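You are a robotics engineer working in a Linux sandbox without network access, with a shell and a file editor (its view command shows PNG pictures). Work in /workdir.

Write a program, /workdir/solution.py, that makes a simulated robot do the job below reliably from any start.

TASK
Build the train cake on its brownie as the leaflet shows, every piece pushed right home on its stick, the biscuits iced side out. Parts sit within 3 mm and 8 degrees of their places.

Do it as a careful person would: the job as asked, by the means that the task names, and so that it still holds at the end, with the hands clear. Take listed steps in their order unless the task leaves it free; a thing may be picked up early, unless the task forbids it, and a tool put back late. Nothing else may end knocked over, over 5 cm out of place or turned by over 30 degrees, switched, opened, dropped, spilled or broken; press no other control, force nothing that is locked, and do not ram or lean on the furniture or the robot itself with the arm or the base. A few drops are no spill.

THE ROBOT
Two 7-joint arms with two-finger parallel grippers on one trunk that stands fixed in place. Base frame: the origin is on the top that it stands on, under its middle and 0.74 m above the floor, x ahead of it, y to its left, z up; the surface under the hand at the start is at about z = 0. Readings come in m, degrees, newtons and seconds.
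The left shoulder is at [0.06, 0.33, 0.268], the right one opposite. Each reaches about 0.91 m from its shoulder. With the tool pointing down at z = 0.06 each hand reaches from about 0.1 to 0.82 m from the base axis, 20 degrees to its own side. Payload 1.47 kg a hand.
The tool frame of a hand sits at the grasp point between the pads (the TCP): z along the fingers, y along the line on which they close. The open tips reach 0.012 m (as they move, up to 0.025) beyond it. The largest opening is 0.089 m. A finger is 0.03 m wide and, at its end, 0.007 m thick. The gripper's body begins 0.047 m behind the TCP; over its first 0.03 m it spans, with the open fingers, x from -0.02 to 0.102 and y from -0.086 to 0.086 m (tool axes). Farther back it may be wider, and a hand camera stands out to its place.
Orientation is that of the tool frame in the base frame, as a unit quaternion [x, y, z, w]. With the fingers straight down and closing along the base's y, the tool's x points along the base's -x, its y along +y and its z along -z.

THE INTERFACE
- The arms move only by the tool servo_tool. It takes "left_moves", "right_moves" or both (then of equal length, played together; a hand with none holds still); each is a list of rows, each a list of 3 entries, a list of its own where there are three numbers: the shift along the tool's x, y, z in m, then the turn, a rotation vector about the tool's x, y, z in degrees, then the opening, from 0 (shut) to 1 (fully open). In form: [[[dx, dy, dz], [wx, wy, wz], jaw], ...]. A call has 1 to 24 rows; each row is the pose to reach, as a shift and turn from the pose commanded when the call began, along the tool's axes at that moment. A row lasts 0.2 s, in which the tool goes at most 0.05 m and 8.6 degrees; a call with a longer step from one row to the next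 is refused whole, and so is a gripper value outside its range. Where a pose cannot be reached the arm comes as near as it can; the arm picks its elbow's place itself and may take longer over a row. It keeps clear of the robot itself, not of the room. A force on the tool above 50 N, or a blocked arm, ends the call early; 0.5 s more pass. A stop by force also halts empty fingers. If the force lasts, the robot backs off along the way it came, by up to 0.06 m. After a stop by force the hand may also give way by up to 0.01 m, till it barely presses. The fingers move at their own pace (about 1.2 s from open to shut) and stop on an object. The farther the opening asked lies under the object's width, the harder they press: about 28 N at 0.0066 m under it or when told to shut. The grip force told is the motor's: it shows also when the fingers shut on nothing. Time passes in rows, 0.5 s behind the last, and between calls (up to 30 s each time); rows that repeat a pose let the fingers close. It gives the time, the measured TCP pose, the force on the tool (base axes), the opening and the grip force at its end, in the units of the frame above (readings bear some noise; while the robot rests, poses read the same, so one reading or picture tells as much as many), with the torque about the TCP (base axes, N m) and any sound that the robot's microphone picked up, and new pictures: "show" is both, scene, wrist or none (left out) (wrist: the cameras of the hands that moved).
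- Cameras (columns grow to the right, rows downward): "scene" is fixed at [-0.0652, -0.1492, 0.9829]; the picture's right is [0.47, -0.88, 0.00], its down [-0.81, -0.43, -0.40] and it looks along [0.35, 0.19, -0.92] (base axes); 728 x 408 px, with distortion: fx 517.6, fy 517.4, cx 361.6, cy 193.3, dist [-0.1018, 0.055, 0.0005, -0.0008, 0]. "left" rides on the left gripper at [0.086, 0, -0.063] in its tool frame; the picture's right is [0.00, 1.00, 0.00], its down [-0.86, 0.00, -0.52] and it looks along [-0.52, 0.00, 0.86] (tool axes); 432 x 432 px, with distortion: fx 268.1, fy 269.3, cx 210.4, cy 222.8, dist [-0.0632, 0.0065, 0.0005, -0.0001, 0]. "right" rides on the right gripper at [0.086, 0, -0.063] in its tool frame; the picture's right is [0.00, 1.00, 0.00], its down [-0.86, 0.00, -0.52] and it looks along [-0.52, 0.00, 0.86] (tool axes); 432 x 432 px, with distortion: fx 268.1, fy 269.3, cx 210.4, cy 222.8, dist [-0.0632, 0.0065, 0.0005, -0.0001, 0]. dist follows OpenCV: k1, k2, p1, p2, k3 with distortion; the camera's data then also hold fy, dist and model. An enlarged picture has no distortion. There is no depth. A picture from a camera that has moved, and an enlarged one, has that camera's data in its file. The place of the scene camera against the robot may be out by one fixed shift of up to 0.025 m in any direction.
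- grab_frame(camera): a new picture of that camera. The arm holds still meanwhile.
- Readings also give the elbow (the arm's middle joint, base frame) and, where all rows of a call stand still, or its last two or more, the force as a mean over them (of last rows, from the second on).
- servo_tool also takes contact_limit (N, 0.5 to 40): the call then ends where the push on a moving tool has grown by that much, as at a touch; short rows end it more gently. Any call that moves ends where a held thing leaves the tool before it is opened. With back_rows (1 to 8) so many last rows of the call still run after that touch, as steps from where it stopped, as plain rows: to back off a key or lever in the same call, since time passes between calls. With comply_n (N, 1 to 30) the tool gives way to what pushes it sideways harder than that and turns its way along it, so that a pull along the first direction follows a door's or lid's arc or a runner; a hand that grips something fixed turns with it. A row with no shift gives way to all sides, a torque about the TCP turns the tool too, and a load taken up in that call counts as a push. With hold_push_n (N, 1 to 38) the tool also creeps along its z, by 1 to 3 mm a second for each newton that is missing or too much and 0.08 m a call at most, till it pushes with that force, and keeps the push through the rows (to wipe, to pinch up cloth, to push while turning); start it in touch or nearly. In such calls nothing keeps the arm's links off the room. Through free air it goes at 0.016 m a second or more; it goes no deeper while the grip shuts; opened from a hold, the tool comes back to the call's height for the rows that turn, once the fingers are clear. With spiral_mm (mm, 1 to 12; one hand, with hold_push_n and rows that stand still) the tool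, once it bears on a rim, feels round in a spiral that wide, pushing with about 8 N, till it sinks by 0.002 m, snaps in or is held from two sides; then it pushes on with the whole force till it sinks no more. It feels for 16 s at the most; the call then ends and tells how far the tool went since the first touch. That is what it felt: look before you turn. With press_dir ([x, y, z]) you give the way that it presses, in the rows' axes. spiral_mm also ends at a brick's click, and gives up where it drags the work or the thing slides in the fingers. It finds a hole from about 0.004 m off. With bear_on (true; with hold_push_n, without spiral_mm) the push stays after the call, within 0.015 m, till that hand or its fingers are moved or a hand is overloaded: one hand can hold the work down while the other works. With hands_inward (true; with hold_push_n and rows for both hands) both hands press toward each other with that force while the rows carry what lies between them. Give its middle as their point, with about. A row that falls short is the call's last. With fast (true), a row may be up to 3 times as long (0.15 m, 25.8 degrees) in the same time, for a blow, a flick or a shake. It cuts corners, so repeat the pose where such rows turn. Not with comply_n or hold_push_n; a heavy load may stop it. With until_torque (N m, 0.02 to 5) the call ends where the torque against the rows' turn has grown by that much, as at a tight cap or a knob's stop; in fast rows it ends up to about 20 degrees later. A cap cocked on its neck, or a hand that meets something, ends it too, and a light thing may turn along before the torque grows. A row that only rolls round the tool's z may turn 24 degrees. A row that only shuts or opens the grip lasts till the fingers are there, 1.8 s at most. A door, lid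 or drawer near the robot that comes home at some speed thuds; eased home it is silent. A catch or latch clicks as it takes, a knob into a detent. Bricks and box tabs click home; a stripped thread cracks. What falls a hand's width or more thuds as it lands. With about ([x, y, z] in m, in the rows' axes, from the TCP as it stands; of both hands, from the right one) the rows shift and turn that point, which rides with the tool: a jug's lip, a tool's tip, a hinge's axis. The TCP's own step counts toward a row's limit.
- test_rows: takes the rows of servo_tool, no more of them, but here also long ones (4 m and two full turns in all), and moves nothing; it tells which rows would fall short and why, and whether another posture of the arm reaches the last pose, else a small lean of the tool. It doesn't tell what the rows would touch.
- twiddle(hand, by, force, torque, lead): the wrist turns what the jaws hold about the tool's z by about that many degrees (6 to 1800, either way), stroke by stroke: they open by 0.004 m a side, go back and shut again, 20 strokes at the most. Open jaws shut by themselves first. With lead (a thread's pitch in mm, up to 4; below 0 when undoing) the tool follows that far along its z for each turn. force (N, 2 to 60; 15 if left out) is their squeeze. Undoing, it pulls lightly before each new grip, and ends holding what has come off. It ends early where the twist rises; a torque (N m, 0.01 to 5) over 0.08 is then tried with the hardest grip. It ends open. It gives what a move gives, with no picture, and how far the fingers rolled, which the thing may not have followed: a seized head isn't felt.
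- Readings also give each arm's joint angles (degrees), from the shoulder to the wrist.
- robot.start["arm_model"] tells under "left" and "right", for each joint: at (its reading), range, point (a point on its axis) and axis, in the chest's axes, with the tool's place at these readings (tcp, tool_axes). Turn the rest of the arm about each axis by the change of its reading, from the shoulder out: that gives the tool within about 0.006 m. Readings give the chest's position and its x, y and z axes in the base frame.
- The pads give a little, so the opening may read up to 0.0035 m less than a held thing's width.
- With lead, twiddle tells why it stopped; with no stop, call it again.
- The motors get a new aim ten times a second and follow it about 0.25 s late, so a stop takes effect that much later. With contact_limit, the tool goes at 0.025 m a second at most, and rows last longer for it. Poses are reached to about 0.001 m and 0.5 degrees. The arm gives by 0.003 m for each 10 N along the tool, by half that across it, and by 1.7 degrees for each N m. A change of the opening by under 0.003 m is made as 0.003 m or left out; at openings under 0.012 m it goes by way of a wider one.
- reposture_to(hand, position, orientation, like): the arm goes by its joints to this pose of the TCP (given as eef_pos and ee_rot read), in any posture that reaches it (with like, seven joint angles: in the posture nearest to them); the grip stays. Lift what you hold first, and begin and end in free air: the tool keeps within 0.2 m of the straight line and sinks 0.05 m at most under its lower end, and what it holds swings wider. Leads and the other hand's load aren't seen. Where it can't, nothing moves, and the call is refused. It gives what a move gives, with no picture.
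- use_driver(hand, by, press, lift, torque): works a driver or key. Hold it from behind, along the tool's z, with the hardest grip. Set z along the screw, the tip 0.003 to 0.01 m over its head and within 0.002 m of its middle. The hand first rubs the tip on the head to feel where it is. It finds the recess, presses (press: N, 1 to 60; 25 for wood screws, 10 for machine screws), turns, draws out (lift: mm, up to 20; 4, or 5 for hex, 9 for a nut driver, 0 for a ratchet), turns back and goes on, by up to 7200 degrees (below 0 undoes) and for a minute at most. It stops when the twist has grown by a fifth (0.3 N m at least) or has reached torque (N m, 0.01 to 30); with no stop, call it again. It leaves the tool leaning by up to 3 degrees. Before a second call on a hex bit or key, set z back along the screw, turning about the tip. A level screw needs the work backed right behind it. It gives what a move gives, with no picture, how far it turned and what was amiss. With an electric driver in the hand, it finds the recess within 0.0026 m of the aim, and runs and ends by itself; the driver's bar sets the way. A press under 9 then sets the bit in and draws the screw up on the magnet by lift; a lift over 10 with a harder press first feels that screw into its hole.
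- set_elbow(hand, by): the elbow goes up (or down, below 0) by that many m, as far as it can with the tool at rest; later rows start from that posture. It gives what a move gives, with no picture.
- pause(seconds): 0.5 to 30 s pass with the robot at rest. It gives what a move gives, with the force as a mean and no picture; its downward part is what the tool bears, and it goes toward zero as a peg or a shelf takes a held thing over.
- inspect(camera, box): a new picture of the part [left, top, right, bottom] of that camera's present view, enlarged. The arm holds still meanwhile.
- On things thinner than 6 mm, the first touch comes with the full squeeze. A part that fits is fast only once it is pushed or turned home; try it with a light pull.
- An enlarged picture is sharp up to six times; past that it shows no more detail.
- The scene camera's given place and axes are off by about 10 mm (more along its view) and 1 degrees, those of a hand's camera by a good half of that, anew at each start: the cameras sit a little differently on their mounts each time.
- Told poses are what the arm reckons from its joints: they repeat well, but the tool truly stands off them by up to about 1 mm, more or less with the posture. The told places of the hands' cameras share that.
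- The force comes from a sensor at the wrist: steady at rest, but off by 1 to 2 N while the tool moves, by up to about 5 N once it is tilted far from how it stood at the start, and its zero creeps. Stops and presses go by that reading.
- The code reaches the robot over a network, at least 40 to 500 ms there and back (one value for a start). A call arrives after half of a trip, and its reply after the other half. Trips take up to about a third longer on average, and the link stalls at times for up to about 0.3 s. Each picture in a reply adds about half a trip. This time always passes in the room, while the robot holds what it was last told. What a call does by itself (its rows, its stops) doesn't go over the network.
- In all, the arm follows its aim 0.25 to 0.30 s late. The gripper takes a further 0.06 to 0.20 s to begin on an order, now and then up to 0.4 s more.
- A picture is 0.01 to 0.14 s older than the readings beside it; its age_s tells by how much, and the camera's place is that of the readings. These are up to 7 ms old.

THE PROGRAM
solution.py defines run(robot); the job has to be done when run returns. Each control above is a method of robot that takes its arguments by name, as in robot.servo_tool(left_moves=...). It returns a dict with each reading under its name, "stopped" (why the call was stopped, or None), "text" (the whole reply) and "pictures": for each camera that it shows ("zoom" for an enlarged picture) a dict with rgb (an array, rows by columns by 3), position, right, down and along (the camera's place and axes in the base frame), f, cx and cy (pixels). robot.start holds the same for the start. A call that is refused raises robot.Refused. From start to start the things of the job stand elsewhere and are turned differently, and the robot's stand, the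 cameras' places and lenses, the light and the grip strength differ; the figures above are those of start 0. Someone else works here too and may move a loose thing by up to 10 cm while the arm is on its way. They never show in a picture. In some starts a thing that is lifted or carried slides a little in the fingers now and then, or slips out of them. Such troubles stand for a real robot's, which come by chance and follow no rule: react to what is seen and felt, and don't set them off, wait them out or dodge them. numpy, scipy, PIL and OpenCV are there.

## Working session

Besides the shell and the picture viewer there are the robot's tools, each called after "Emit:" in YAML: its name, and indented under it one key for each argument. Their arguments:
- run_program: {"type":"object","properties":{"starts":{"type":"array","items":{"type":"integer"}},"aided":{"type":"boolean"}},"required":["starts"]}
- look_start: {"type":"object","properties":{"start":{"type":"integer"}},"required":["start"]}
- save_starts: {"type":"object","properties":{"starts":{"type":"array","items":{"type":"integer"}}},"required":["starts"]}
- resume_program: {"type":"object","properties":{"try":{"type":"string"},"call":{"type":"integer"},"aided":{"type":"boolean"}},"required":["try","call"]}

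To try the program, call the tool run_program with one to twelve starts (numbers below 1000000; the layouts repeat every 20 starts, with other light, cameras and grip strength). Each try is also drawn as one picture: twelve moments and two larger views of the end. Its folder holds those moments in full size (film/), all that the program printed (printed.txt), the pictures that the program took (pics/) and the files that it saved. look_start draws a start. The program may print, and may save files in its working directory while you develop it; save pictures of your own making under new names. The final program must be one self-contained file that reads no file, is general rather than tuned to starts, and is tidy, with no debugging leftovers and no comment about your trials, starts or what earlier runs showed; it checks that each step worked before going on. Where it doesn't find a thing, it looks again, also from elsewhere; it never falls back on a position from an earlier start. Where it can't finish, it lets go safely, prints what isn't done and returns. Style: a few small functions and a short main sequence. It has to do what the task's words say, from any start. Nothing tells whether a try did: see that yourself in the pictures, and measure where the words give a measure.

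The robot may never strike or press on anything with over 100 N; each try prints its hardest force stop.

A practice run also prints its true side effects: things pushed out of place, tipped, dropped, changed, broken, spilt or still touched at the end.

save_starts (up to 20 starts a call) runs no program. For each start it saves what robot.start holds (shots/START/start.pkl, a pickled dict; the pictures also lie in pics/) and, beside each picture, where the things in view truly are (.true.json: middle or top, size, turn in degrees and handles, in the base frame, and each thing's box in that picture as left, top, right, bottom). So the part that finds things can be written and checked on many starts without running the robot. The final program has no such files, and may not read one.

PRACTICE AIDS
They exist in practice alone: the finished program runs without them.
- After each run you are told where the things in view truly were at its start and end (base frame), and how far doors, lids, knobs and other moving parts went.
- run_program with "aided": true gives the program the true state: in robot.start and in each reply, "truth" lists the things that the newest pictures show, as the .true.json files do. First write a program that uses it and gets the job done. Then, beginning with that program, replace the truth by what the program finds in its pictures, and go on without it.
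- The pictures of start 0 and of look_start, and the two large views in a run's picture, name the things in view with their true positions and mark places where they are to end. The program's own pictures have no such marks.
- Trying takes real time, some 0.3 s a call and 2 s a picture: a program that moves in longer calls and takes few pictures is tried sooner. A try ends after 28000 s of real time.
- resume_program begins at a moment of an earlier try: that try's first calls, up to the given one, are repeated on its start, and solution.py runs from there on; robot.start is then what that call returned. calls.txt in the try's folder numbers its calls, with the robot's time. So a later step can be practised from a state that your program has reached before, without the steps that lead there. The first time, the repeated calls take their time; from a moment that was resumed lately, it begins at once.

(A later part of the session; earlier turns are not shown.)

```bash
cd /workdir; ls; wc -l src/*.py; cat src/g_job.py
```

```text
__pycache__
build.sh
ch.pkl
ch2.pkl
debug.py
dev.py
dev_collect.py
dg.py
ed.py
eyes.pkl
geo.py
lib0.py
lib1.py
lib2.py
m.py
m2.py
m3.py
m4.py
m5.py
measure.py
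mont.py
parts0.py
pics
rp.py
runs
shots
solution.py
src
st.py
start0
t1.py
t10.py
t11.py
t12.py
t13.py
t14.py
t15.py
t16.py
t17.py
t18.py
t19.py
t2.py
t3.py
t3s.py
t4.py
t5.py
t6.py
t7.py
t8.py
t9.py
v
x1.py
x2.py
x20.py
x3.py
x4.py
x5.py
x6.py
x_funnel.py
x_stuck.py
xbuild.sh
xlib.py
  165 src/a_geometry.py
  280 src/b_things.py
  294 src/c_vision.py
  167 src/d_arm.py
  213 src/e_scene.py
  122 src/f_plan.py
  378 src/g_job.py
 1619 total
# ---------------------------------------------------------------- taking and leaving a piece

def grip(arm, piece, width):
    """Closes the fingers on a piece: firmly on a hard one, little by little on a soft one."""
    for under in piece.kind.squeezes:
        arm.set_jaw(width - under * MM)
        arm.rest()
        note('  grip', under, arm.get('opening') * 1e3, arm.get('grasp_force'))
        if arm.get('grasp_force') > 2.4:
            arm.load, arm.held, arm.width = piece, inv(arm.T) @ piece.T, width
            arm.held[1, 3] -= apply(arm.held, piece.kind.heart)[1]
            return
    arm.set_jaw(width + 11 * MM)
    raise Trouble(f'the fingers found no {piece.kind.name}')


def release(arm):
    """Opens the fingers and draws them back from the piece."""
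    arm.load = None
    arm.set_jaw(arm.width + 6 * MM)
    arm.move(arm.aim @ shift(0, 0, -45), step=0.01)


def come_down(scene, arm, T, thing):
    """Brings the hand to a pose near a thing, unless the thing is seen from above to have been moved."""
    *way, _ = scene.way(arm, T)
    if apart(arm.aim, T)[0] > 0.06:
        scene.make_room(arm)
        arm.move(*way)
        scene.confirm(thing, arm.look(thing))
        arm.move(T, step=0.02)
    else:
        scene.travel(arm, T)


def close_in(arm, T):
    """Slides the open fingers round a piece. If their tips meet the ground just before, they stay a little higher."""
    try:
        arm.move(T @ shift(0, 0, -30), T, step=0.005, contact_limit=5)
    except Trouble:
        note('  touched', (arm.T - T)[:3, 3] * 1e3, arm.get('contact_force'))
        if apart(arm.T, T)[0] > 3 * MM:
            raise
        arm.move(lifted(arm.T, MM))


def take(scene, arm, piece, grasp):
    """Brings the hand over a piece, makes sure that it is still there, and grips it."""
    arm.set_jaw(grasp.width + 11 * MM)
    come_down(scene, arm, piece.T @ grasp.T @ shift(0, 0, -45), piece)
    view = arm.look(piece)
    piece.T, arm.aim = scene.confirm(piece, view), arm.T
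    dump(view, [piece], scene.others(piece))
    try:
        close_in(arm, piece.T @ grasp.T)
        grip(arm, piece, grasp.width)
    except Trouble:
        arm.refused.append(piece.T @ grasp.T)
        arm.move(arm.aim @ shift(0, 0, -45), step=0.01)
        raise


def sight_load(scene, arm):
    """Sees how the piece sits in the fingers, where it may have slid."""
    piece, closing = arm.load, arm.held[1, :3]
    squash = pose(0, np.eye(3) - piece.kind.soft * max(0, 1 - arm.get('opening') / arm.width) * np.outer(closing, closing))
    views, axes, finds = [arm.look(piece)], arm.T[:3, :3], []
    slides = [(0, 0, 0, 1.5), (0, 0, 0, 4), (0, 0, 0, 8), (0, 4, 0, 3), (0, 9, 0, 5), (7, 0, 0, 5), (-7, 0, 0, 5),
              (0, -6, 0, 5), (0, 0, 12, 4), (0, 0, -12, 4), (0, 0, 28, 6), (0, 0, -28, 6)]
    for x, z, angle, reach in slides:
        pads = arm.T @ shift(0, 0, 18)
        guess = piece.at(pads @ shift(x, 0, z) @ turn(EY, angle) @ inv(pads) @ arm.T @ arm.held @ squash)
        finds.append(fit(guess, views, scene.others(), (3, 0.5, 3, 2, 8, 2), np.geomspace(reach, 0.5, 6), axes))
        if finds[-1][1] > 0.8:
            break
    found, quality = max(finds, key=lambda find: find[1])
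    note('  in hand', quality, len(finds), Thing(piece.shape, inv(arm.T) @ found.T @ inv(squash)), piece.at(arm.held), arm.get('grasp_force'))
    dump(views[0], [found])
    if quality < 0.25 or not arm.gripping:
        raise Trouble(f'the {piece.kind.name} is not to be seen in the fingers')
    piece.T = found.T @ inv(squash)
    arm.held = inv(arm.T) @ piece.T


def pick_up(scene, piece, plan):
    piece.T = plan.places[0]
    take(scene, plan.arm, piece, plan.grasp)
    plan.arm.move(lifted(plan.arm.aim, 0.035), step=0.005)
    sight_load(scene, plan.arm)


def feel_along(arm, home, axis, start, end, limit):
    """Slides the load along the axis from start to end, in mm before the tool pose home, till it meets limit (N).

    It gives way to what pushes it sideways. Returns how far out it stopped.
    """
    arm.rest()
    idle, give, out = arm.get('contact_force'), np.zeros(3), start
    while out > end:
        out = max(end, out - (1.5 if out < 3.5 else min(out - 3, 3 if start - out < 11 else 20)))
        for _ in range(3):
            arm.move(pose(axis * out * MM + give) @ home)
            force = arm.get('contact_force') - idle
            push = force @ axis
            sideways = force - push * axis
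            give += sideways * 0.25 * MM * (np.linalg.norm(sideways) > 1)
            note('    out', out, 'push', push, 'side', sideways, 'g', arm.get('grasp_force'), (arm.T - arm.aim)[:3, 3] * 1e3)
            if push < limit or np.linalg.norm(sideways) < max(1.5, 0.5 * push):
                break
        if push > limit:
            break
    note('  felt to', out)
    return out


def lay_down(scene, arm):
    """Lays the load down where there is room, if possible in the way from which it is best taken."""
    piece = arm.load
    if plan := choose_laying(scene, piece):
        home = plan.places[0] @ inv(arm.held)
    else:
        spot = roomy_spots(scene, piece)[0]
        home = hand_pose(0, np.degrees(rotvec(arm.bearing(spot)[:3, :3])[2]))
        home = pose(spot + [0, 0, 0.006 - apply(home, arm.bulk()[0])[:, 2].min()]) @ home
    scene.travel(arm, lifted(home, 0.04))
    arm.move(lifted(home, 0.006), step=0.005, contact_limit=5)
    feel_along(arm, lifted(home, -0.006), EZ, 12, -6, 1.2)
    release(arm)


def free_hands(scene):
    """After trouble: lays down what a hand still holds, and notes where a lost piece will have fallen."""
    for arm in scene.arms:
        with contextlib.suppress(Trouble):
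            if arm.load and arm.gripping:
                lay_down(scene, arm)
        with contextlib.suppress(Trouble):
            if arm.load and not arm.gripping:
                arm.load.T = pose(arm.load.centre * [1, 1, 0]) @ arm.load.kind.rests[0]
                release(arm)
            scene.rise(arm)


# ---------------------------------------------------------------- the job

HOME = 1.5  # how far (mm) a piece may seem to stand off its seat


class Step:
    """A piece's seat on the brownie or the boiler (mm). It slides on against its own z, over a travel (mm).

    Let go of so many mm short of the seat, it still stays on.
    """

    def __init__(self, name, kind, on, position, attitude, travel, short):
        self.name, self.kind, self.on, self.seat = name, kind, on, shift(position) @ attitude
        self.travel, self.shorts = travel, (0, short)

    def base(self, scene):
        return next(thing for thing in scene.train if thing.kind is self.on)


STEPS = [Step('front right wheel', SMALL, CHASSIS, (47, -42.7, 36.4), turn(EX, 90), 16.3, 8),
         Step('rear right wheel', LARGE, CHASSIS, (-57, -42.7, 42.4), turn(EX, 90), 16.3, 8),
         Step('front left wheel', SMALL, CHASSIS, (47, 42.7, 36.4), turn(EX, -90), 16.3, 8),
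         Step('rear left wheel', LARGE, CHASSIS, (-57, 42.7, 42.4), turn(EX, -90), 16.3, 8),
         Step('right buffer', RING, CHASSIS, (91.1, -21, 38.1), turn(EY, 90), 19.4, 9.5),
         Step('left buffer', RING, CHASSIS, (91.1, 21, 38.1), turn(EY, 90), 19.4, 9.5),
         Step('boiler', BOILER, CHASSIS, (25, 0, 80.2), LEVEL, 22.4, 10),
         Step('boiler door', BISCUIT, BOILER, (56.8, 0, 2), turn(EY, 90), 16, 8),
         Step('cab', CAB, CHASSIS, (-60, 0, 56), LEVEL, 81.4, 10),
         Step('roof', ROOF, CHASSIS, (-60, 0, 124.3), LEVEL, 13.5, 6),
         Step('dome', GUMDROP, BOILER, (-27, 0, 26.3), LEVEL, 20, 12),
         Step('funnel', FUNNEL, BOILER, (27, 0, 26.3), LEVEL, 20, 12)]


def sight_base(scene, base, views):
    """Corrects the place of the brownie or the boiler from views of it; tells whether it is still there."""
    doubt = (2, 2, 0.7, 0.2, 0.2, 1.5) if base.kind is CHASSIS else (1.5, 1.5, 1, 3, 1, 1.5)
    found, quality = fit(base, views, scene.others(base), doubt, (5, 3, 2, 1.2, 0.7), base.T[:3, :3])
    note('  base', quality, found, base)
    dump(views[0], [found], scene.others(base))
    if quality > 0.35:
        scene.put(base, found.T)
    return quality > 0.35


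def line_up(scene, arm, step):
    """Brings the load before the tip of its stick. Gives the piece's seat, and how far short (mm) the hand must stop."""
    base = step.base(scene)
    for _ in range(5):
        for short in step.shorts:
            stop = seating(scene, arm.load, step, short)
            if plan := choose(scene, stop):
                break
        else:
            break
        place = inv(base.T) @ plan.places[0]
        planned = stop.path(base.T @ place @ inv(arm.held))[0]
        try:
            come_down(scene, arm, lifted(planned, 0.03), scene.train[0])
            sight_load(scene, arm)
            if not sight_base(scene, base, [arm.look(base)]):
                raise Moved(f'the {base.kind.name} has been moved')
        except Moved:
            scene.locate(scene.train[0])
            continue
        before = stop.path(base.T @ place @ inv(arm.held))[0]
        distance, degrees = apart(before, planned)
        if distance < 6 * MM and degrees < 6:
            arm.aim = arm.T
            arm.move(lifted(before, 0.03), before, step=0.005, contact_limit=5)
            return pose(-stop.axis * short * MM) @ base.T @ place, short
    raise Trouble(f'the {step.name} cannot be lined up')


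def slide_on(scene, arm, step, home, axis, short):
    """Slides the load along its stick; tells whether it went on. A piece that can swivel is watched for a miss."""
    start, entered, held = step.travel + 5, step.travel - 6, arm.held
    try:
        if arm.load.kind.swivels:
            out = feel_along(arm, home, axis, start, entered, 2.3)
            sight_load(scene, arm)
            distance, degrees = apart(arm.held, held)
            if out > entered or distance > 4 * MM or degrees > 14:
                return False
            start = entered
        return feel_along(arm, home, axis, start, short or -3, 2.3) < step.travel - 7
    except Trouble:
        if arm.gripping:
            arm.move(pose(axis * (step.travel + 5) * MM) @ home, step=0.004)
            raise
        return True


def push_on(scene, arm, step):
    """Puts the load on its stick, and lets go of it once it is as far on as the hand can bring it."""
    base, piece, start = step.base(scene), arm.load, step.travel + 5
    for _ in range(3):
        seat, short = line_up(scene, arm, step)
        seat = inv(base.T) @ seat
        sight_load(scene, arm)
        sight_base(scene, base, [arm.look(base)])
        home, axis, arm.aim = base.T @ seat @ inv(arm.held), (base.T @ step.seat)[:3, 2], arm.T
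        arm.move(pose(axis * start * MM) @ home)
        if slide_on(scene, arm, step, home, axis, short):
            scene.loose.remove(piece)
            scene.train.append(piece)
            return release(arm)
        arm.move(pose(axis * start * MM) @ home, step=0.004)
    raise Trouble(f'the {step.name} does not go on')


def push_home(scene, piece, step, gap):
    """Grips a piece that stands off its seat by gap (mm) anew, and pushes it home."""
    plan = choose(scene, seating(scene, piece, step))
    if plan is None:
        raise Trouble(f'the {step.name} cannot be reached')
    axis = (step.base(scene).T @ step.seat)[:3, 2]
    piece.T = pose(axis * gap * MM) @ plan.places[0]
    take(scene, plan.arm, piece, plan.grasp)
    try:
        feel_along(plan.arm, pose(-axis * gap * MM) @ plan.arm.aim, axis, gap, -3, 3.2)
    finally:
        release(plan.arm)


def standing_off(scene, piece, step, views, least):
    """How far (mm) a piece stands off its seat; infinite unless the least share of its edges shows it on its stick."""
    seat, others, finds = step.base(scene).T @ step.seat, scene.others(piece), []
    place = min(piece.kind.alike(seat), key=lambda T: apart(T, piece.T)[1])
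    for gap, reach in ((0, 1.5), (0, 4), (4, 4), (8, 4), (12, 4)):
        guess = piece.at(pose(seat[:3, 2] * gap * MM) @ place)
        finds.append(fit(guess, views, others, (0.7, 0.7, 4, 3, 3, 2), np.geomspace(reach, 0.6, 5), seat[:3, :3]))
        if finds[-1][1] > 0.75:
            break
    found, quality = max(finds, key=lambda find: find[1])
    note('  seated', step.name, quality, len(finds), inv(place) @ found.T)
    dump(views[0], [found], others)
    if quality < least:
        return np.inf
    piece.T = found.T
    return (inv(seat) @ found.T)[2, 3] / MM


def check_seat(scene, piece, step):
    """How far (mm) a piece stands off its seat: seen from where a hand is, and from better places if in doubt."""
    base, arm = step.base(scene), min(scene.arms, key=lambda arm: apart(arm.T, piece.T)[0])
    sight_base(scene, base, [arm.look(base)])
    gap = standing_off(scene, piece, step, [arm.look(piece)], 0.55)
    if gap > HOME:
        wide, close = zip(*[(arm.look(base), arm.look(piece)) for arm in scene.circle(piece.centre, 0.25, 2, piece)])
        if not sight_base(scene, base, wide):
            scene.locate(scene.train[0])
            raise Trouble('the brownie has been moved')
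        gap = standing_off(scene, piece, step, close, 0.45)
    return gap


def move_aside(scene, piece, start):
    """Lays a piece down at a roomy spot, if a hand can take it; tells whether it could."""
    if plan := choose_laying(scene, piece, start):
        pick_up(scene, piece, plan)
        lay_down(scene, plan.arm)
    return plan is not None


def bring(scene, piece, step):
    """Puts a piece on its stick. Where no grasp serves for that, it lays the piece, or what is in the way, elsewhere."""
    scene.locate_with_neighbours(piece)
    start, end = taking(scene, piece), seating(scene, piece, step)
    if plan := choose(scene, start, end) or choose(scene, start, seating(scene, piece, step, step.shorts[1])):
        pick_up(scene, piece, plan)
        return push_on(scene, plan.arm, step)
    seat_free = choose(scene, end)
    if not (seat_free and move_aside(scene, piece, start)):
        crowded = piece.centre if seat_free else end.places[0, :3, 3]
        neighbour = min(set(scene.loose) - {piece}, key=lambda thing: thing.distance(crowded[None])[0], default=piece)
        scene.locate(neighbour)
        move_aside(scene, neighbour, taking(scene, neighbour))


def mount(scene, piece, step):
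    """Works on a step till its piece is seen to be home."""
    for _ in range(8):
        try:
            if piece in scene.loose:
                bring(scene, piece, step)
            if piece in scene.train:
                gap = check_seat(scene, piece, step)
                if gap <= HOME:
                    return
                if gap < np.inf:
                    push_home(scene, piece, step, gap)
                else:
                    scene.train.remove(piece)
                    scene.loose.append(piece)
        except Trouble as trouble:
            note('TROUBLE', trouble)
            free_hands(scene)
    raise Trouble(f'the {step.name} could not be put on')


def allot(scene):
    """The piece for each step: of two alike, the nearer one."""
    pieces = {}
    for step in STEPS:
        spare = [piece for piece in scene.loose if piece.kind is step.kind and piece not in pieces.values()]
        pieces[step] = min(spare, key=lambda piece: apart(piece.T, scene.train[0].T @ step.seat)[0])
    return pieces


def unseated(scene, pieces):
    """Looks at the train from both sides; gives the steps whose pieces do not seem to be home."""
    brownie = scene.train[0]
    views = [scene.glance(arm, brownie.centre, azimuth, 25, 0.3) for arm in scene.arms for azimuth in (40, 110)]
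    sight_base(scene, brownie, views)
    return [step for step, piece in pieces.items() if standing_off(scene, piece, step, views, 0.35) > 2]


def run(robot):
    scene, todo = Scene(robot), list(STEPS)
    try:
        scene.survey([step.kind for step in STEPS])
        pieces = allot(scene)
        for final in (False, True):
            while todo:
                note('=====', todo[0].name, scene.arms[0].read['time'], scene.arms[1].read['time'])
                mount(scene, pieces[todo[0]], todo[0])
                todo.pop(0)
            todo = [] if final else unseated(scene, pieces)
    except Trouble as trouble:
        print(f'Stopped: {trouble}. Not done: {", ".join(step.name for step in todo)}.')
    with contextlib.suppress(Trouble):
        free_hands(scene)
        scene.make_room()
```

```bash
cd /workdir; cat src/e_scene.py; cat src/b_things.py
```

```text
# ---------------------------------------------------------------- what stands where

SURE, CLEAR = 0.42, 0.6  # the merits from which a find is believed, and from which no better one is looked for


def clearance(poses, bulk, things, enough=0.03, fatal=0):
    """How near (m, between fatal and enough) the bulk comes to the table and the things at these tool poses."""
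    poses, (points, margins) = np.array(poses), bulk
    points = (points @ poses[:, :3, :3].transpose(0, 2, 1) + poses[:, None, :3, 3]).reshape(-1, 3)
    margins = np.tile(margins, len(poses))
    least, squares = min(enough, (points[:, 2] - margins).min()), (points * points).sum(1)
    for thing in things:
        shape, centre = thing.shape, thing.centre
        near = np.flatnonzero(squares - 2 * points @ centre + centre @ centre < (shape.radius + margins + least) ** 2)
        local = apply(inv(thing.T), points[near])
        inside = (abs(local - shape.centre) - (shape.high - shape.low) / 2).max(1) < margins[near] + least
        if least > fatal and inside.any():
            least = min(least, (shape.distance(local[inside]) - margins[near[inside]]).min())
    return least


class Scene:
    """The two arms and all things on the table. The train is the brownie, followed by the pieces on it."""

    def __init__(self, robot):
        self.arms = [Arm(robot, 'left'), Arm(robot, 'right')]
        self.fixed, self.loose, self.train = [Thing(stand_shape(), LEVEL)], [], []

    def others(self, *but):
        but += tuple(arm.load for arm in self.arms)
        return [thing for thing in self.train + self.loose + self.fixed if thing not in but]

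    def holder(self, piece):
        return next((arm for arm in self.arms if arm.load is piece), None)

    def put(self, thing, T):
        """Notes a thing's place; the brownie takes its pieces along."""
        for piece in self.train[1:] if thing.kind is CHASSIS else []:
            piece.T = T @ inv(thing.T) @ piece.T
        thing.T = T

    def way(self, arm, T):
        """A way for the hand to a pose, high enough to pass over everything."""
        bulk = arm.bulk()
        for height in (0.19, 0.22, 0.25, 0.28, 0.31, 0.34, 0.37):
            way = arm.route(arm.aim, T, height)
            lowest = min(apply(pose_, bulk[0])[:, 2].min() for pose_ in way[:-1])
            if lowest > 0.168 and clearance(way[1:-2], bulk, self.fixed[1:]) > 0.02:
                break
        return way

    def make_room(self, arm=None):
        """Parks all other arms."""
        for other in self.arms:
            if other is not arm and apart(other.aim, other.parking)[0] > 0.05:
                other.move(*self.way(other, other.parking))

    def rise(self, arm):
        """Lifts a hand over everything, slanting outward if the robot's own body is in the way."""
        for x, y in ((0, 0), (70, 0), (0, 70 * arm.sign), (70, 70 * arm.sign)):
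            T = shift(x, y, max(0, 200 - arm.aim[2, 3] / MM)) @ arm.aim
            clear = x == y == 0 or clearance(between(arm.aim, T, 0.02), arm.bulk(), self.others()) > 0
            if clear and arm.reaches([T]):
                return arm.move(T)

    def reaches(self, arm, *poses):
        self.make_room(arm)
        if arm.reaches(self.way(arm, poses[0]) + list(poses[1:])):
            return True
        arm.refused.append(poses[-1])
        return False

    def travel(self, arm, T):
        self.make_room(arm)
        arm.move(*self.way(arm, T))

    def glance(self, arm, target, azimuth, tilt, distance):
        """A view of the target from as near to that viewpoint as the arm gets."""
        with contextlib.suppress(Trouble):
            self.travel(arm, arm.viewpoint(np.array(target), arm.sign * azimuth, tilt, distance))
        return arm.look()

    def circle(self, target, distance, count, thing=None):
        """Brings a hand to a few viewpoints round the target, well apart, and yields its arm at each."""
        arms = [arm for arm in self.arms if arm.load] or sorted(self.arms, key=lambda arm: -arm.sign * target[1])
        taken, others = [], self.others(thing) if thing else []
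        for arm in arms:
            poses = np.array([arm.viewpoint(target, azimuth, tilt, distance)
                              for azimuth in range(0, 360, 20) for tilt in (18, 0)])
            for strain, T in sorted(zip(arm.strain(poses) + [0, 3] * 18, poses), key=lambda option: option[0]):
                eye = (T @ arm.mount)[:3, 3]
                ray = (target - eye)[None]
                if (len(taken) < count and strain < np.inf and all(unit(ray) @ other < 0.72 for other in taken)
                        and all(other.cast(eye, ray)[0] > 0.93 for other in others)
                        and clearance([T, lifted(T, 0.05)], arm.bulk(), self.others()) > 0.02 and self.reaches(arm, T)):
                    taken.append(unit(ray)[0])
                    self.travel(arm, T)
                    yield arm
            if len(taken) > 1:
                break

    def sweep(self):
        """Views of the whole table."""
        return [arm.look() for y in (0.42, 0.15, -0.15, -0.42) for x in (0.24, 0.45)
                for arm in self.circle(np.array([x, y, 0.02]), 0.37, 2)]

    def calibrate(self, arm):
        """Finds the brownie, and from several views of it how the camera truly sits on the hand."""
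        for y in (0, 0.08, -0.08, 0.18, -0.18, 0):
            views = [self.glance(arm, [0.29, y, 0], 0, 5, 0.4)]
            brownie, merit = search_brownie(views, [])
            if merit < SURE:
                continue
            target = brownie.centre * [1, 1, 0.4]
            views += [self.glance(arm, target, *angles, 0.32) for angles in ((-100, 5), (-45, -35), (10, 20), (75, 5))]
            brownie, _ = fit(brownie, views, [], (20, 20, 2, 0.5, 0.5, 10), (10, 8, 6, 4, 3), calibrate=True)
            brownie = brownie.at(upright(refine(brownie, views, [])[0].T))
            brownie, quality = fit(brownie, views, [], (20, 20, 2, 0.5, 0.5, 10), (3, 2, 1.5, 1, 0.7), calibrate=True)
            note('calibrated', arm.side, quality, brownie, (inv(views[0].told) @ views[0].T)[:3, 3] * 1e3)
            if quality > 0.5:
                arm.eye, self.train = inv(views[0].told) @ views[0].T, [brownie]
                return views
        raise Trouble('the brownie is not to be seen')

    def survey(self, kinds):
        """Finds the brownie, the leaflet, the boards and all pieces."""
        views = []
        for arm in self.arms:
            views += self.calibrate(arm)
            views += [self.glance(arm, [x, arm.sign * y, 0], azimuth, 14, 0.37) for x, y, azimuth in
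                      ((0.27, 0.19, 0), (0.38, 0.29, -90), (0.33, 0.36, -15), (0.38, 0.27, 80))]
        leaflet, merit = search(LEAFLET, views, self.others())
        if merit < 0.33:
            views += [self.glance(self.arms[1], [0.48, y, 0.05], -20, -45, 0.4) for y in (0, -0.2)]
            leaflet, merit = search(LEAFLET, views, self.others())
        if merit > 0.33:
            sheet = Thing(leaflet_shape(), leaflet.T)
            self.fixed.append(fit(sheet, views, self.others(), (10, 10, 2, 1, 1, 5), (12, 8, 5, 3, 2, 1))[0])
        note('leaflet', merit, leaflet)
        swept = False
        for kind in sorted(kinds, key=PLAINEST_FIRST.index):
            piece, merit = search(kind, views, self.others())
            if merit < SURE and not swept:
                views, swept = views + self.sweep(), True
                piece, merit = search(kind, views, self.others())
            note('found', kind.name, merit, piece)
            if piece is None:
                raise Trouble(f'no {kind.name} is to be seen')
            if kind is LARGE:
                board, quality = find_board(piece, views, self.others() + [piece])
                self.fixed += [board] * int(quality > 0.25)
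                note('board', quality, board)
            self.loose.append(piece)

    def recheck(self, thing, views):
        """Corrects a thing's place from the views; tells whether it is there."""
        others = self.others(thing)
        found, merit = refine(thing, views, others)
        if merit < CLEAR and thing.kind is not CHASSIS:
            found, merit = max((found, merit), search(thing.kind, views, others, thing.heart[:2], (0.04, 0.04), CLEAR),
                               key=lambda find: find[1])
        note('  recheck', thing.kind.name, merit, found, thing)
        if merit > SURE and not found.overlaps([other for other in self.loose if other is not thing]) and (
                thing.kind is not BOILER or right_way_round(found, views, others) > 0.15):
            self.put(thing, found.T)
            return True
        return False

    def locate(self, thing):
        """Looks at a thing from nearby. If it is gone, looks round its last place, then over the whole table.

        Returns wide views of its surroundings.
        """
        phantoms, brownie = [], thing.kind is CHASSIS
        for attempt in range(4):
            pairs = [(arm.look(), arm.look(thing)) for arm in self.circle(thing.centre, 0.33 if brownie else 0.25, 2 + attempt // 2, thing)]
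            if self.recheck(thing, [close for _, close in pairs]):
                return [wide for wide, _ in pairs]
            phantoms += [thing.at(thing.T)] * (attempt > 0)
            others, middle = self.others(thing, *self.train * brownie) + phantoms, thing.centre
            views = self.sweep() if attempt == 1 else [arm.look() for arm in self.circle(middle, 0.38, 3)]
            found, merit = (search_brownie(views, others) if brownie else search(thing.kind, views, others)
                            if attempt == 1 else search(thing.kind, views, others, middle[:2], (0.18, 0.18)))
            note('  search', thing.kind.name, merit, found)
            if merit > 0.3:
                self.put(thing, found.T)
        raise Trouble(f'the {thing.kind.name} is not to be seen')

    def confirm(self, thing, view):
        """A thing's place, slightly corrected from one view. Raises Moved if it should show there and doesn't."""
        others = self.others(thing)
        shown = view.shows(thing.points, others)
        if shown.mean() < 0.4 and shown.sum() < 300:
            return thing.T
        found, quality = fit(thing, [view], others, (1.5, 1.5, 1, 1.5, 1.5, 2), (4, 3, 2, 1.2, 0.7))
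        note('  confirm', thing.kind.name, quality, found, thing)
        if quality < 0.3 or apart(found.T, thing.T)[0] > 5 * MM:
            dump(view, [found], others)
            raise Moved(f'the {thing.kind.name} has been moved')
        return found.T

    def locate_with_neighbours(self, piece):
        """Locates a piece, and any thing that should show near it but has been moved."""
        views = self.locate(piece)
        for thing in self.train[:1] + self.loose:
            view = max(views, key=lambda view: view.shows(thing.points[::7], self.others(thing)).mean())
            try:
                if np.linalg.norm(thing.centre - piece.centre) < thing.shape.radius + 0.2:
                    self.confirm(thing, view)
            except Moved:
                self.locate(thing)


# ---------------------------------------------------------------- what the things look like

def add_stick(shape, foot, axis, length):
    shape.lathe(foot, axis, [(0, 3), (length - 4.2, 3), (length, 1.2)], 'white', [2])


def add_spot(shape, middle, axis, radius, paint='dark', height=0.05):
    shape.lathe(middle, axis, [(0, radius), (height, radius)], paint, [1])


def chassis_shape():
    """The brownie on its blue track; x points to the train's front, the origin lies on the table."""
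    s = Shape(3)
    s.box([-119.2, -74.5, 0], [119.2, 74.5, 12], 'blue')
    for x in range(-105, 106, 30):
        s.box([x - 5, -66, 11.8], [x + 5, 66, 12.4], 'tan')
    s.box([-92.7, -32.9, 25], [84.6, 32.9, 55.6], 'brown')
    for side in (1, -1):
        for x, z in ((47, 36.4), (-57, 42.4)):
            s.lathe([x, side * 32.9, z], side * EY, [(0, 6.8), (4.8, 6.8)], 'white', [0, 1])
            add_stick(s, [x, side * 37.7, z], side * EY, 16.3)
        add_stick(s, [84.6, side * 21, 38.1], EX, 19.4)
        add_stick(s, [-60, side * 16, 55.6], EZ, 81.4)
        add_stick(s, [25 + side * 27, 0, 55.6], EZ, 22.4)
    return s


def disc_shape(radius, half, paint, icing=None):
    """A biscuit or ring sweet; z points out of the iced side."""
    s = Shape(2)
    profile = [(-half, radius - 1.2), (1.2 - half, radius), (half - 1.2, radius), (half, radius - 1.2)]
    s.lathe([0, 0, 0], EZ, profile, paint, range(4))
    add_spot(s, [0, 0, -half], -EZ, 4.2, 'hole')
    if icing:
        add_spot(s, [0, 0, half], EZ, radius - (3.5 if icing == 'red' else 3), icing, 0.7)
        add_spot(s, [0, 0, half + 0.7], EZ, 4.55, 'hole')
    else:
        add_spot(s, [0, 0, half], EZ, 4.2, 'hole')
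    return s


def boiler_shape():
    s = Shape(2.5)
    s.lathe([0, 0, 0], EX, [(-52, 27), (52, 27)], 'green', [0, 1])
    for x in (-46, 0, 46):
        s.lathe([x, 0, 0], EX, [(-2.1, 27.6), (2.1, 27.6)], 'yellow', [0, 1])
    for end in (1, -1):
        add_spot(s, [end * 52, 0, 0], end * EX, 22.4, 'tan', 0.3)
        add_spot(s, [end * 27, 0, 26.7], EZ, 3.35, height=0.35)
    add_stick(s, [52, 0, 2], EX, 16)
    return s


def cab_shape():
    s = Shape(2.5)
    s.box([-25.55, -27.75, 0], [25.55, 27.75, 67.6], 'red')
    for side in (1, -1):
        add_spot(s, [0, side * 16, 67.6], EZ, 3.7)
        for inset, proud, paint in ((0, 1, 'yellow'), (1.9, 1.05, 'glass')):
            s.box([side * 25.55, inset - 18.8, 39.5 + inset], [side * (25.55 + proud), 18.8 - inset, 62.6 - inset], paint)
            s.box([inset - 16.9, side * 27.75, 36 + inset], [16.9 - inset, side * (27.75 + proud), 59 - inset], paint)
    return s


def roof_shape():
    s = Shape(2)
    s.box([-27.6, -34.7, 0], [27.6, 34.7, 9.2], 'brown')
    s.lathe([0, 0, 9.2], EZ, [(0, 6.4), (10.8, 6.4), (12.8, 4.9)], 'yellow', [0, 2])
    for side in (1, -1):
        add_spot(s, [0, side * 16, 9.2], EZ, 4)
        s.box([side * 21 - 1, -31, 9.2], [side * 21 + 1, 31, 10.2], 'white')
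    return s


def gumdrop_shape():
    s = Shape(1.2, smooth=True)
    s.lathe([0, 0, 0], EZ, [(0, 11.35), (10.3, 10.95), (16.2, 8.5), (19, 6)], 'orange', range(4))
    add_stick(s, [0, 0, 0], -EZ, 20)
    return s


def funnel_shape():
    s = Shape(1.5)
    s.lathe([0, 0, 0], EZ, [(0, 9), (18, 9), (34, 16)], 'tan', [0])
    s.lathe([0, 0, 0], EZ, [(34, 16.1), (40.2, 16.1)], 'brown', [0, 1])
    s.cones.append((EZ * 40.2 * MM, EZ, 7 * MM, 12 * MM, 10 * MM, 'white'))
    add_stick(s, [0, 0, 0], -EZ, 20)
    return s


def board_shape(side):
    """A cake board with its holders and its block; x points away from the robot."""
    s = Shape(4)
    s.box([-115, -125, 0], [115, 125, 8], 'white')
    for x, y in [(-80, -85 * side), (-80, 0)] + [(-5, -80)] * (side < 0):
        s.box([x - 11, y - 22, 8], [x + 11, y + 22, 16], 'tan')
        s.box([x - 9, y - 10, 16], [x + 9, y + 10, 25], 'tan')
    s.box([-91, 80 * side - 11, 8], [-69, 80 * side + 11, 25], 'tan')
    s.box([59, 85 * side - 16, 8], [91, 85 * side + 16, 32], 'tan')
    add_spot(s, [75, 85 * side, 32], EZ, 3.4)
    return s


def plan_view_shape():
    """The leaflet's picture of the cake from above; x runs up the page from the middle of its foot."""
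    s = Shape(3)
    s.box([14, -180, 0], [83, -70, 0.2], 'blue')
    s.box([35, -138, 0], [62, -88, 0.4], 'green')
    s.box([33, -166, 0], [64, -141, 0.4], 'brown')
    return s


def leaflet_shape():
    s = plan_view_shape()
    s.box([0, -210, -3], [305, 210, 0], 'white')
    return s


def stand_shape():
    """The robot's columns and its camera pole, with the room that it keeps round them."""
    s = Shape(50)
    for x, y, radius, height in ((60, 330, 65, 300), (60, -330, 65, 300), (-25, 0, 35, 900)):
        s.lathe([x, y, 0], EZ, [(0, radius), (height, radius)], 'dark')
    return s


def finger_reach(opening):
    """How far (mm) the fingertips stand beyond the TCP; they swing on a parallelogram."""
    return np.sqrt(58 ** 2 - (opening / 2 - 7) ** 2) - 33


def hand_boxes(opening):
    """The gripper in the tool frame (mm): two corners and the spacing of test points for each box."""
    half, tip = opening / 2, finger_reach(opening)
    finger = [([-15, half, tip - 9], [15, half + 7, tip], 3.5), ([-15, half, tip - 43], [15, half + 14, tip - 9], 5),
              ([-11, half, tip - 56], [11, half + 28, tip - 43], 8), ([-11, 0, -85], [11, min(half + 50, 87), tip - 56], 10)]
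    mirrored = [(np.multiply(a, [1, -1, 1]), np.multiply(b, [1, -1, 1]), step) for a, b, step in finger]
    return finger + mirrored + [([-24, -52, -70], [32, 52, -45], 10), ([-45, -52, -150], [37, 52, -70], 18),
                                ([-57, -25, -120], [-30, 25, -80], 14), ([32, -18, -110], [112, 18, -46], 10),
                                ([-40, -40, -270], [40, 40, -150], 30), ([-60, -60, -320], [60, 60, -270], 40)]


def hand_shape(opening):
    s = Shape(50)
    for a, b, _ in hand_boxes(opening / MM)[:9]:
        s.box(a, b, 'dark')
    return s


@functools.lru_cache
def hand_points(opening):
    """Points all over the hand, and how far each must keep from a thing to stand for its patch."""
    points, margins = [], []
    for a, b, step in hand_boxes(opening / MM):
        grid = np.stack(np.meshgrid(*[np.linspace(p, q, int(abs(p - q) / step) + 2) for p, q in zip(a, b)]), -1)
        skin = np.ones(grid.shape[:3], bool)
        skin[1:-1, 1:-1, 1:-1] = False
        points.append(grid[skin] * MM)
        margins.append(np.full(skin.sum(), 0.3 * step * MM))
    return np.concatenate(points), np.concatenate(margins)


class Thing:
    """A shape at a place."""

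    def __init__(self, shape, T, kind=None):
        self.shape, self.T, self.kind = shape, T, kind

    def at(self, T):
        return Thing(self.shape, T, self.kind)

    @property
    def centre(self):
        return apply(self.T, self.shape.centre)

    @property
    def heart(self):
        return apply(self.T, self.kind.heart)

    @property
    def points(self):
        return apply(self.T, self.shape.outline(EZ + EX)[0])

    def overlaps(self, others):
        return any(other.distance(self.heart[None])[0] < 3 * MM for other in others)

    def cast(self, eye, rays):
        back = inv(self.T)
        return self.shape.cast(apply(back, eye), rays @ back[:3, :3].T)

    def distance(self, points):
        return self.shape.distance(apply(inv(self.T), points))


def grasps(middle, closing, approach, width, leans, offsets, depths, cost=0):
    """Ways to hold a thing at a point (mm): the tool's pose on it, its width there, and how awkward that is.

    The hand leans about the closing line; the point lies an offset beside the pads' middle, a depth from their tips.
    """
    axes = pose(np.array(middle) * MM, np.array([np.cross(closing, approach), closing, approach]).T)
    return [Grasp(axes @ turn(EY, lean) @ turn(EZ, side) @ shift(offset, 0, depth - finger_reach(width)), width * MM,
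                  cost + (offset / 10) ** 4 + 0.7 * depths.index(depth))
            for lean, side, offset, depth in itertools.product(leans, (0, 180), offsets, depths)]


def showing_stick(holds):
    """Those grasps in which the hand's camera sees a piece's stick; the more from the side, the better."""
    slopes = [unit(apply(grasp.T, CAMERA))[2] for grasp in holds]
    return [grasp._replace(cost=grasp.cost + 20 * max(0, slope - 0.45)) for grasp, slope in zip(holds, slopes) if slope < 0.8]


def sparing(point, holds):
    """Those grasps in which the pads keep off a point (mm) of the thing."""
    places = [apply(inv(grasp.T), np.array(point) * MM) / MM for grasp in holds]
    return [grasp for grasp, (x, _, z) in zip(holds, places) if abs(x) > 15 or z > finger_reach(grasp.width / MM)]


Grasp = collections.namedtuple('Grasp', 'T width cost')
FIRM, GENTLE, SPONGY = (4.5,), (3,), (3.4, 6.6, 9.8)


class Kind:
    """A sort of thing: its shape and telling paint, the ways it may rest, as (turn, height in mm), and be held.

    flip turns it into a pose that looks much the same; twin, into one that is just as good. The fingers shut on it
    in steps, by the squeezes (mm), till they hold it.
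    """

    def __init__(self, name, shape, paint, rests, holds=(), flip=None, twin=None, squeezes=FIRM):
        self.name, self.shape, self.paint, self.grasps = name, shape, paint, holds
        self.squeezes, self.soft, self.swivels = squeezes, squeezes is SPONGY, squeezes is GENTLE
        self.rests = [shift(0, 0, height) @ T for T, height in rests]
        self.flips, self.twins = [[LEVEL] + [T] * (T is not None) for T in (flip, twin)]
        self.round = not shape.boxes and all(axis[2] for _, axis, *_ in shape.cones)
        self.heart = shape.centre + self.round * max(0, -shape.low[2] - 10 * MM) * EZ

    def alike(self, T, step=15):
        """All poses that are as good as T; round things are spun from where their y lies level."""
        level = np.degrees(np.arctan2(T[2, 1], T[2, 0]))
        spins = [turn(EZ, level + spin) for spin in range(0, 360, step)] if self.round else [LEVEL]
        return [T @ spin @ twin for spin in spins for twin in self.twins]


LEVEL, UPENDED, REVERSED, CROSSWISE = np.eye(4), turn(EX, 180), turn(EZ, 180), turn(EZ, 90)
OFFSETS = (0, 5, -5, 9, -9)


def disc_kind(name, radius, half, paint, icing, holder):
    rests = [(turn(EY, 90), holder), (LEVEL, half + 4), (UPENDED, half + 4), (turn(EY, 90), radius + 4)]
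    holds = grasps([0, 0, 0], EY, EX, 2 * radius - 1.4, range(-75, 76, 15), (0, 7, -7, 9.5, -9.5, 12, -12), (11, 7, 4))
    holds += grasps([0, 0, 0], EY, EX, 2 * radius - 1.4, (30, 45, -30, -45), (12.8, -12.8), [2.2], 2)
    return Kind(name, disc_shape(radius, half, paint, icing), paint, rests, holds,
                **{'flip' if icing else 'twin': UPENDED})


CHASSIS = Kind('brownie', chassis_shape(), 'blue', [(LEVEL, 0)], flip=REVERSED)
LEAFLET = Kind('leaflet', plan_view_shape(), 'blue', [(turn(EY, -60), 0)])
LARGE = disc_kind('large wheel', 27.9, 5, 'tan', 'red', 43)
SMALL = disc_kind('small wheel', 21.9, 5, 'tan', 'red', 37)
RING = disc_kind('ring sweet', 11, 6.5, 'pink', None, 35)
BISCUIT = disc_kind('chocolate biscuit', 24.85, 4.5, 'brown', 'yellow', 40)
BOILER = Kind('boiler', boiler_shape(), 'green', [(LEVEL, 30)], flip=REVERSED, squeezes=SPONGY, holds=[
    grasp for x in (0, 12, -12, 24, -24) for roll in (0, 15, -15, 30, -30)
    for grasp in grasps([x, 0, 0], turn(EX, roll)[:3, 1], -turn(EX, roll)[:3, 2], 54, range(-30, 31, 15), [0], (11, 6),
                        (x / 16) ** 2)])
CAB = Kind('cab', cab_shape(), 'red', [(LEVEL, 6)], flip=CROSSWISE, twin=REVERSED, squeezes=SPONGY,
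           holds=grasps([0, 0, 67.6], EX, -EZ, 52, (0, 15, -15, 30, -30), (0, 8, -8), (13.5, 11)))
ROOF = Kind('roof', roof_shape(), 'brown', [(LEVEL, 6)], flip=CROSSWISE, twin=REVERSED, holds=[
    grasp for closing, width in ((EY, 69.2), (EX, 55))
    for grasp in grasps([0, 0, 9.2], closing, -EZ, width, (0, 10, -10), (0, 9, -9), (6.5, 4.5))])
GUMDROP = Kind('gumdrop', gumdrop_shape(), 'orange', [(turn(EY, 93), 15), (LEVEL, 28), (UPENDED, 23)],
               showing_stick(grasps([0, 0, 7], EY, -EZ, 22, (0, 22, 34, *range(45, 151, 15)), OFFSETS, (8, 5, 3))),
               flip=shift(0, 0, 18) @ UPENDED, squeezes=GENTLE)
FUNNEL = Kind('funnel', funnel_shape(), 'tan', [(turn(EY, 78), 13), (turn(EY, 105), 28), (UPENDED, 44), (LEVEL, 32)],
              showing_stick(grasps([0, 0, 37], EY, -EZ, 31.5, range(0, 121, 15), OFFSETS, (10, 6))
                            + sparing([0, 0, 17], grasps([0, 0, 6], EY, -EZ, 18, range(60, 151, 15), OFFSETS, (7, 4), 3))),
              squeezes=GENTLE)
PLAINEST_FIRST = [BOILER, CAB, LARGE, ROOF, FUNNEL, BISCUIT, SMALL, GUMDROP, RING]
```

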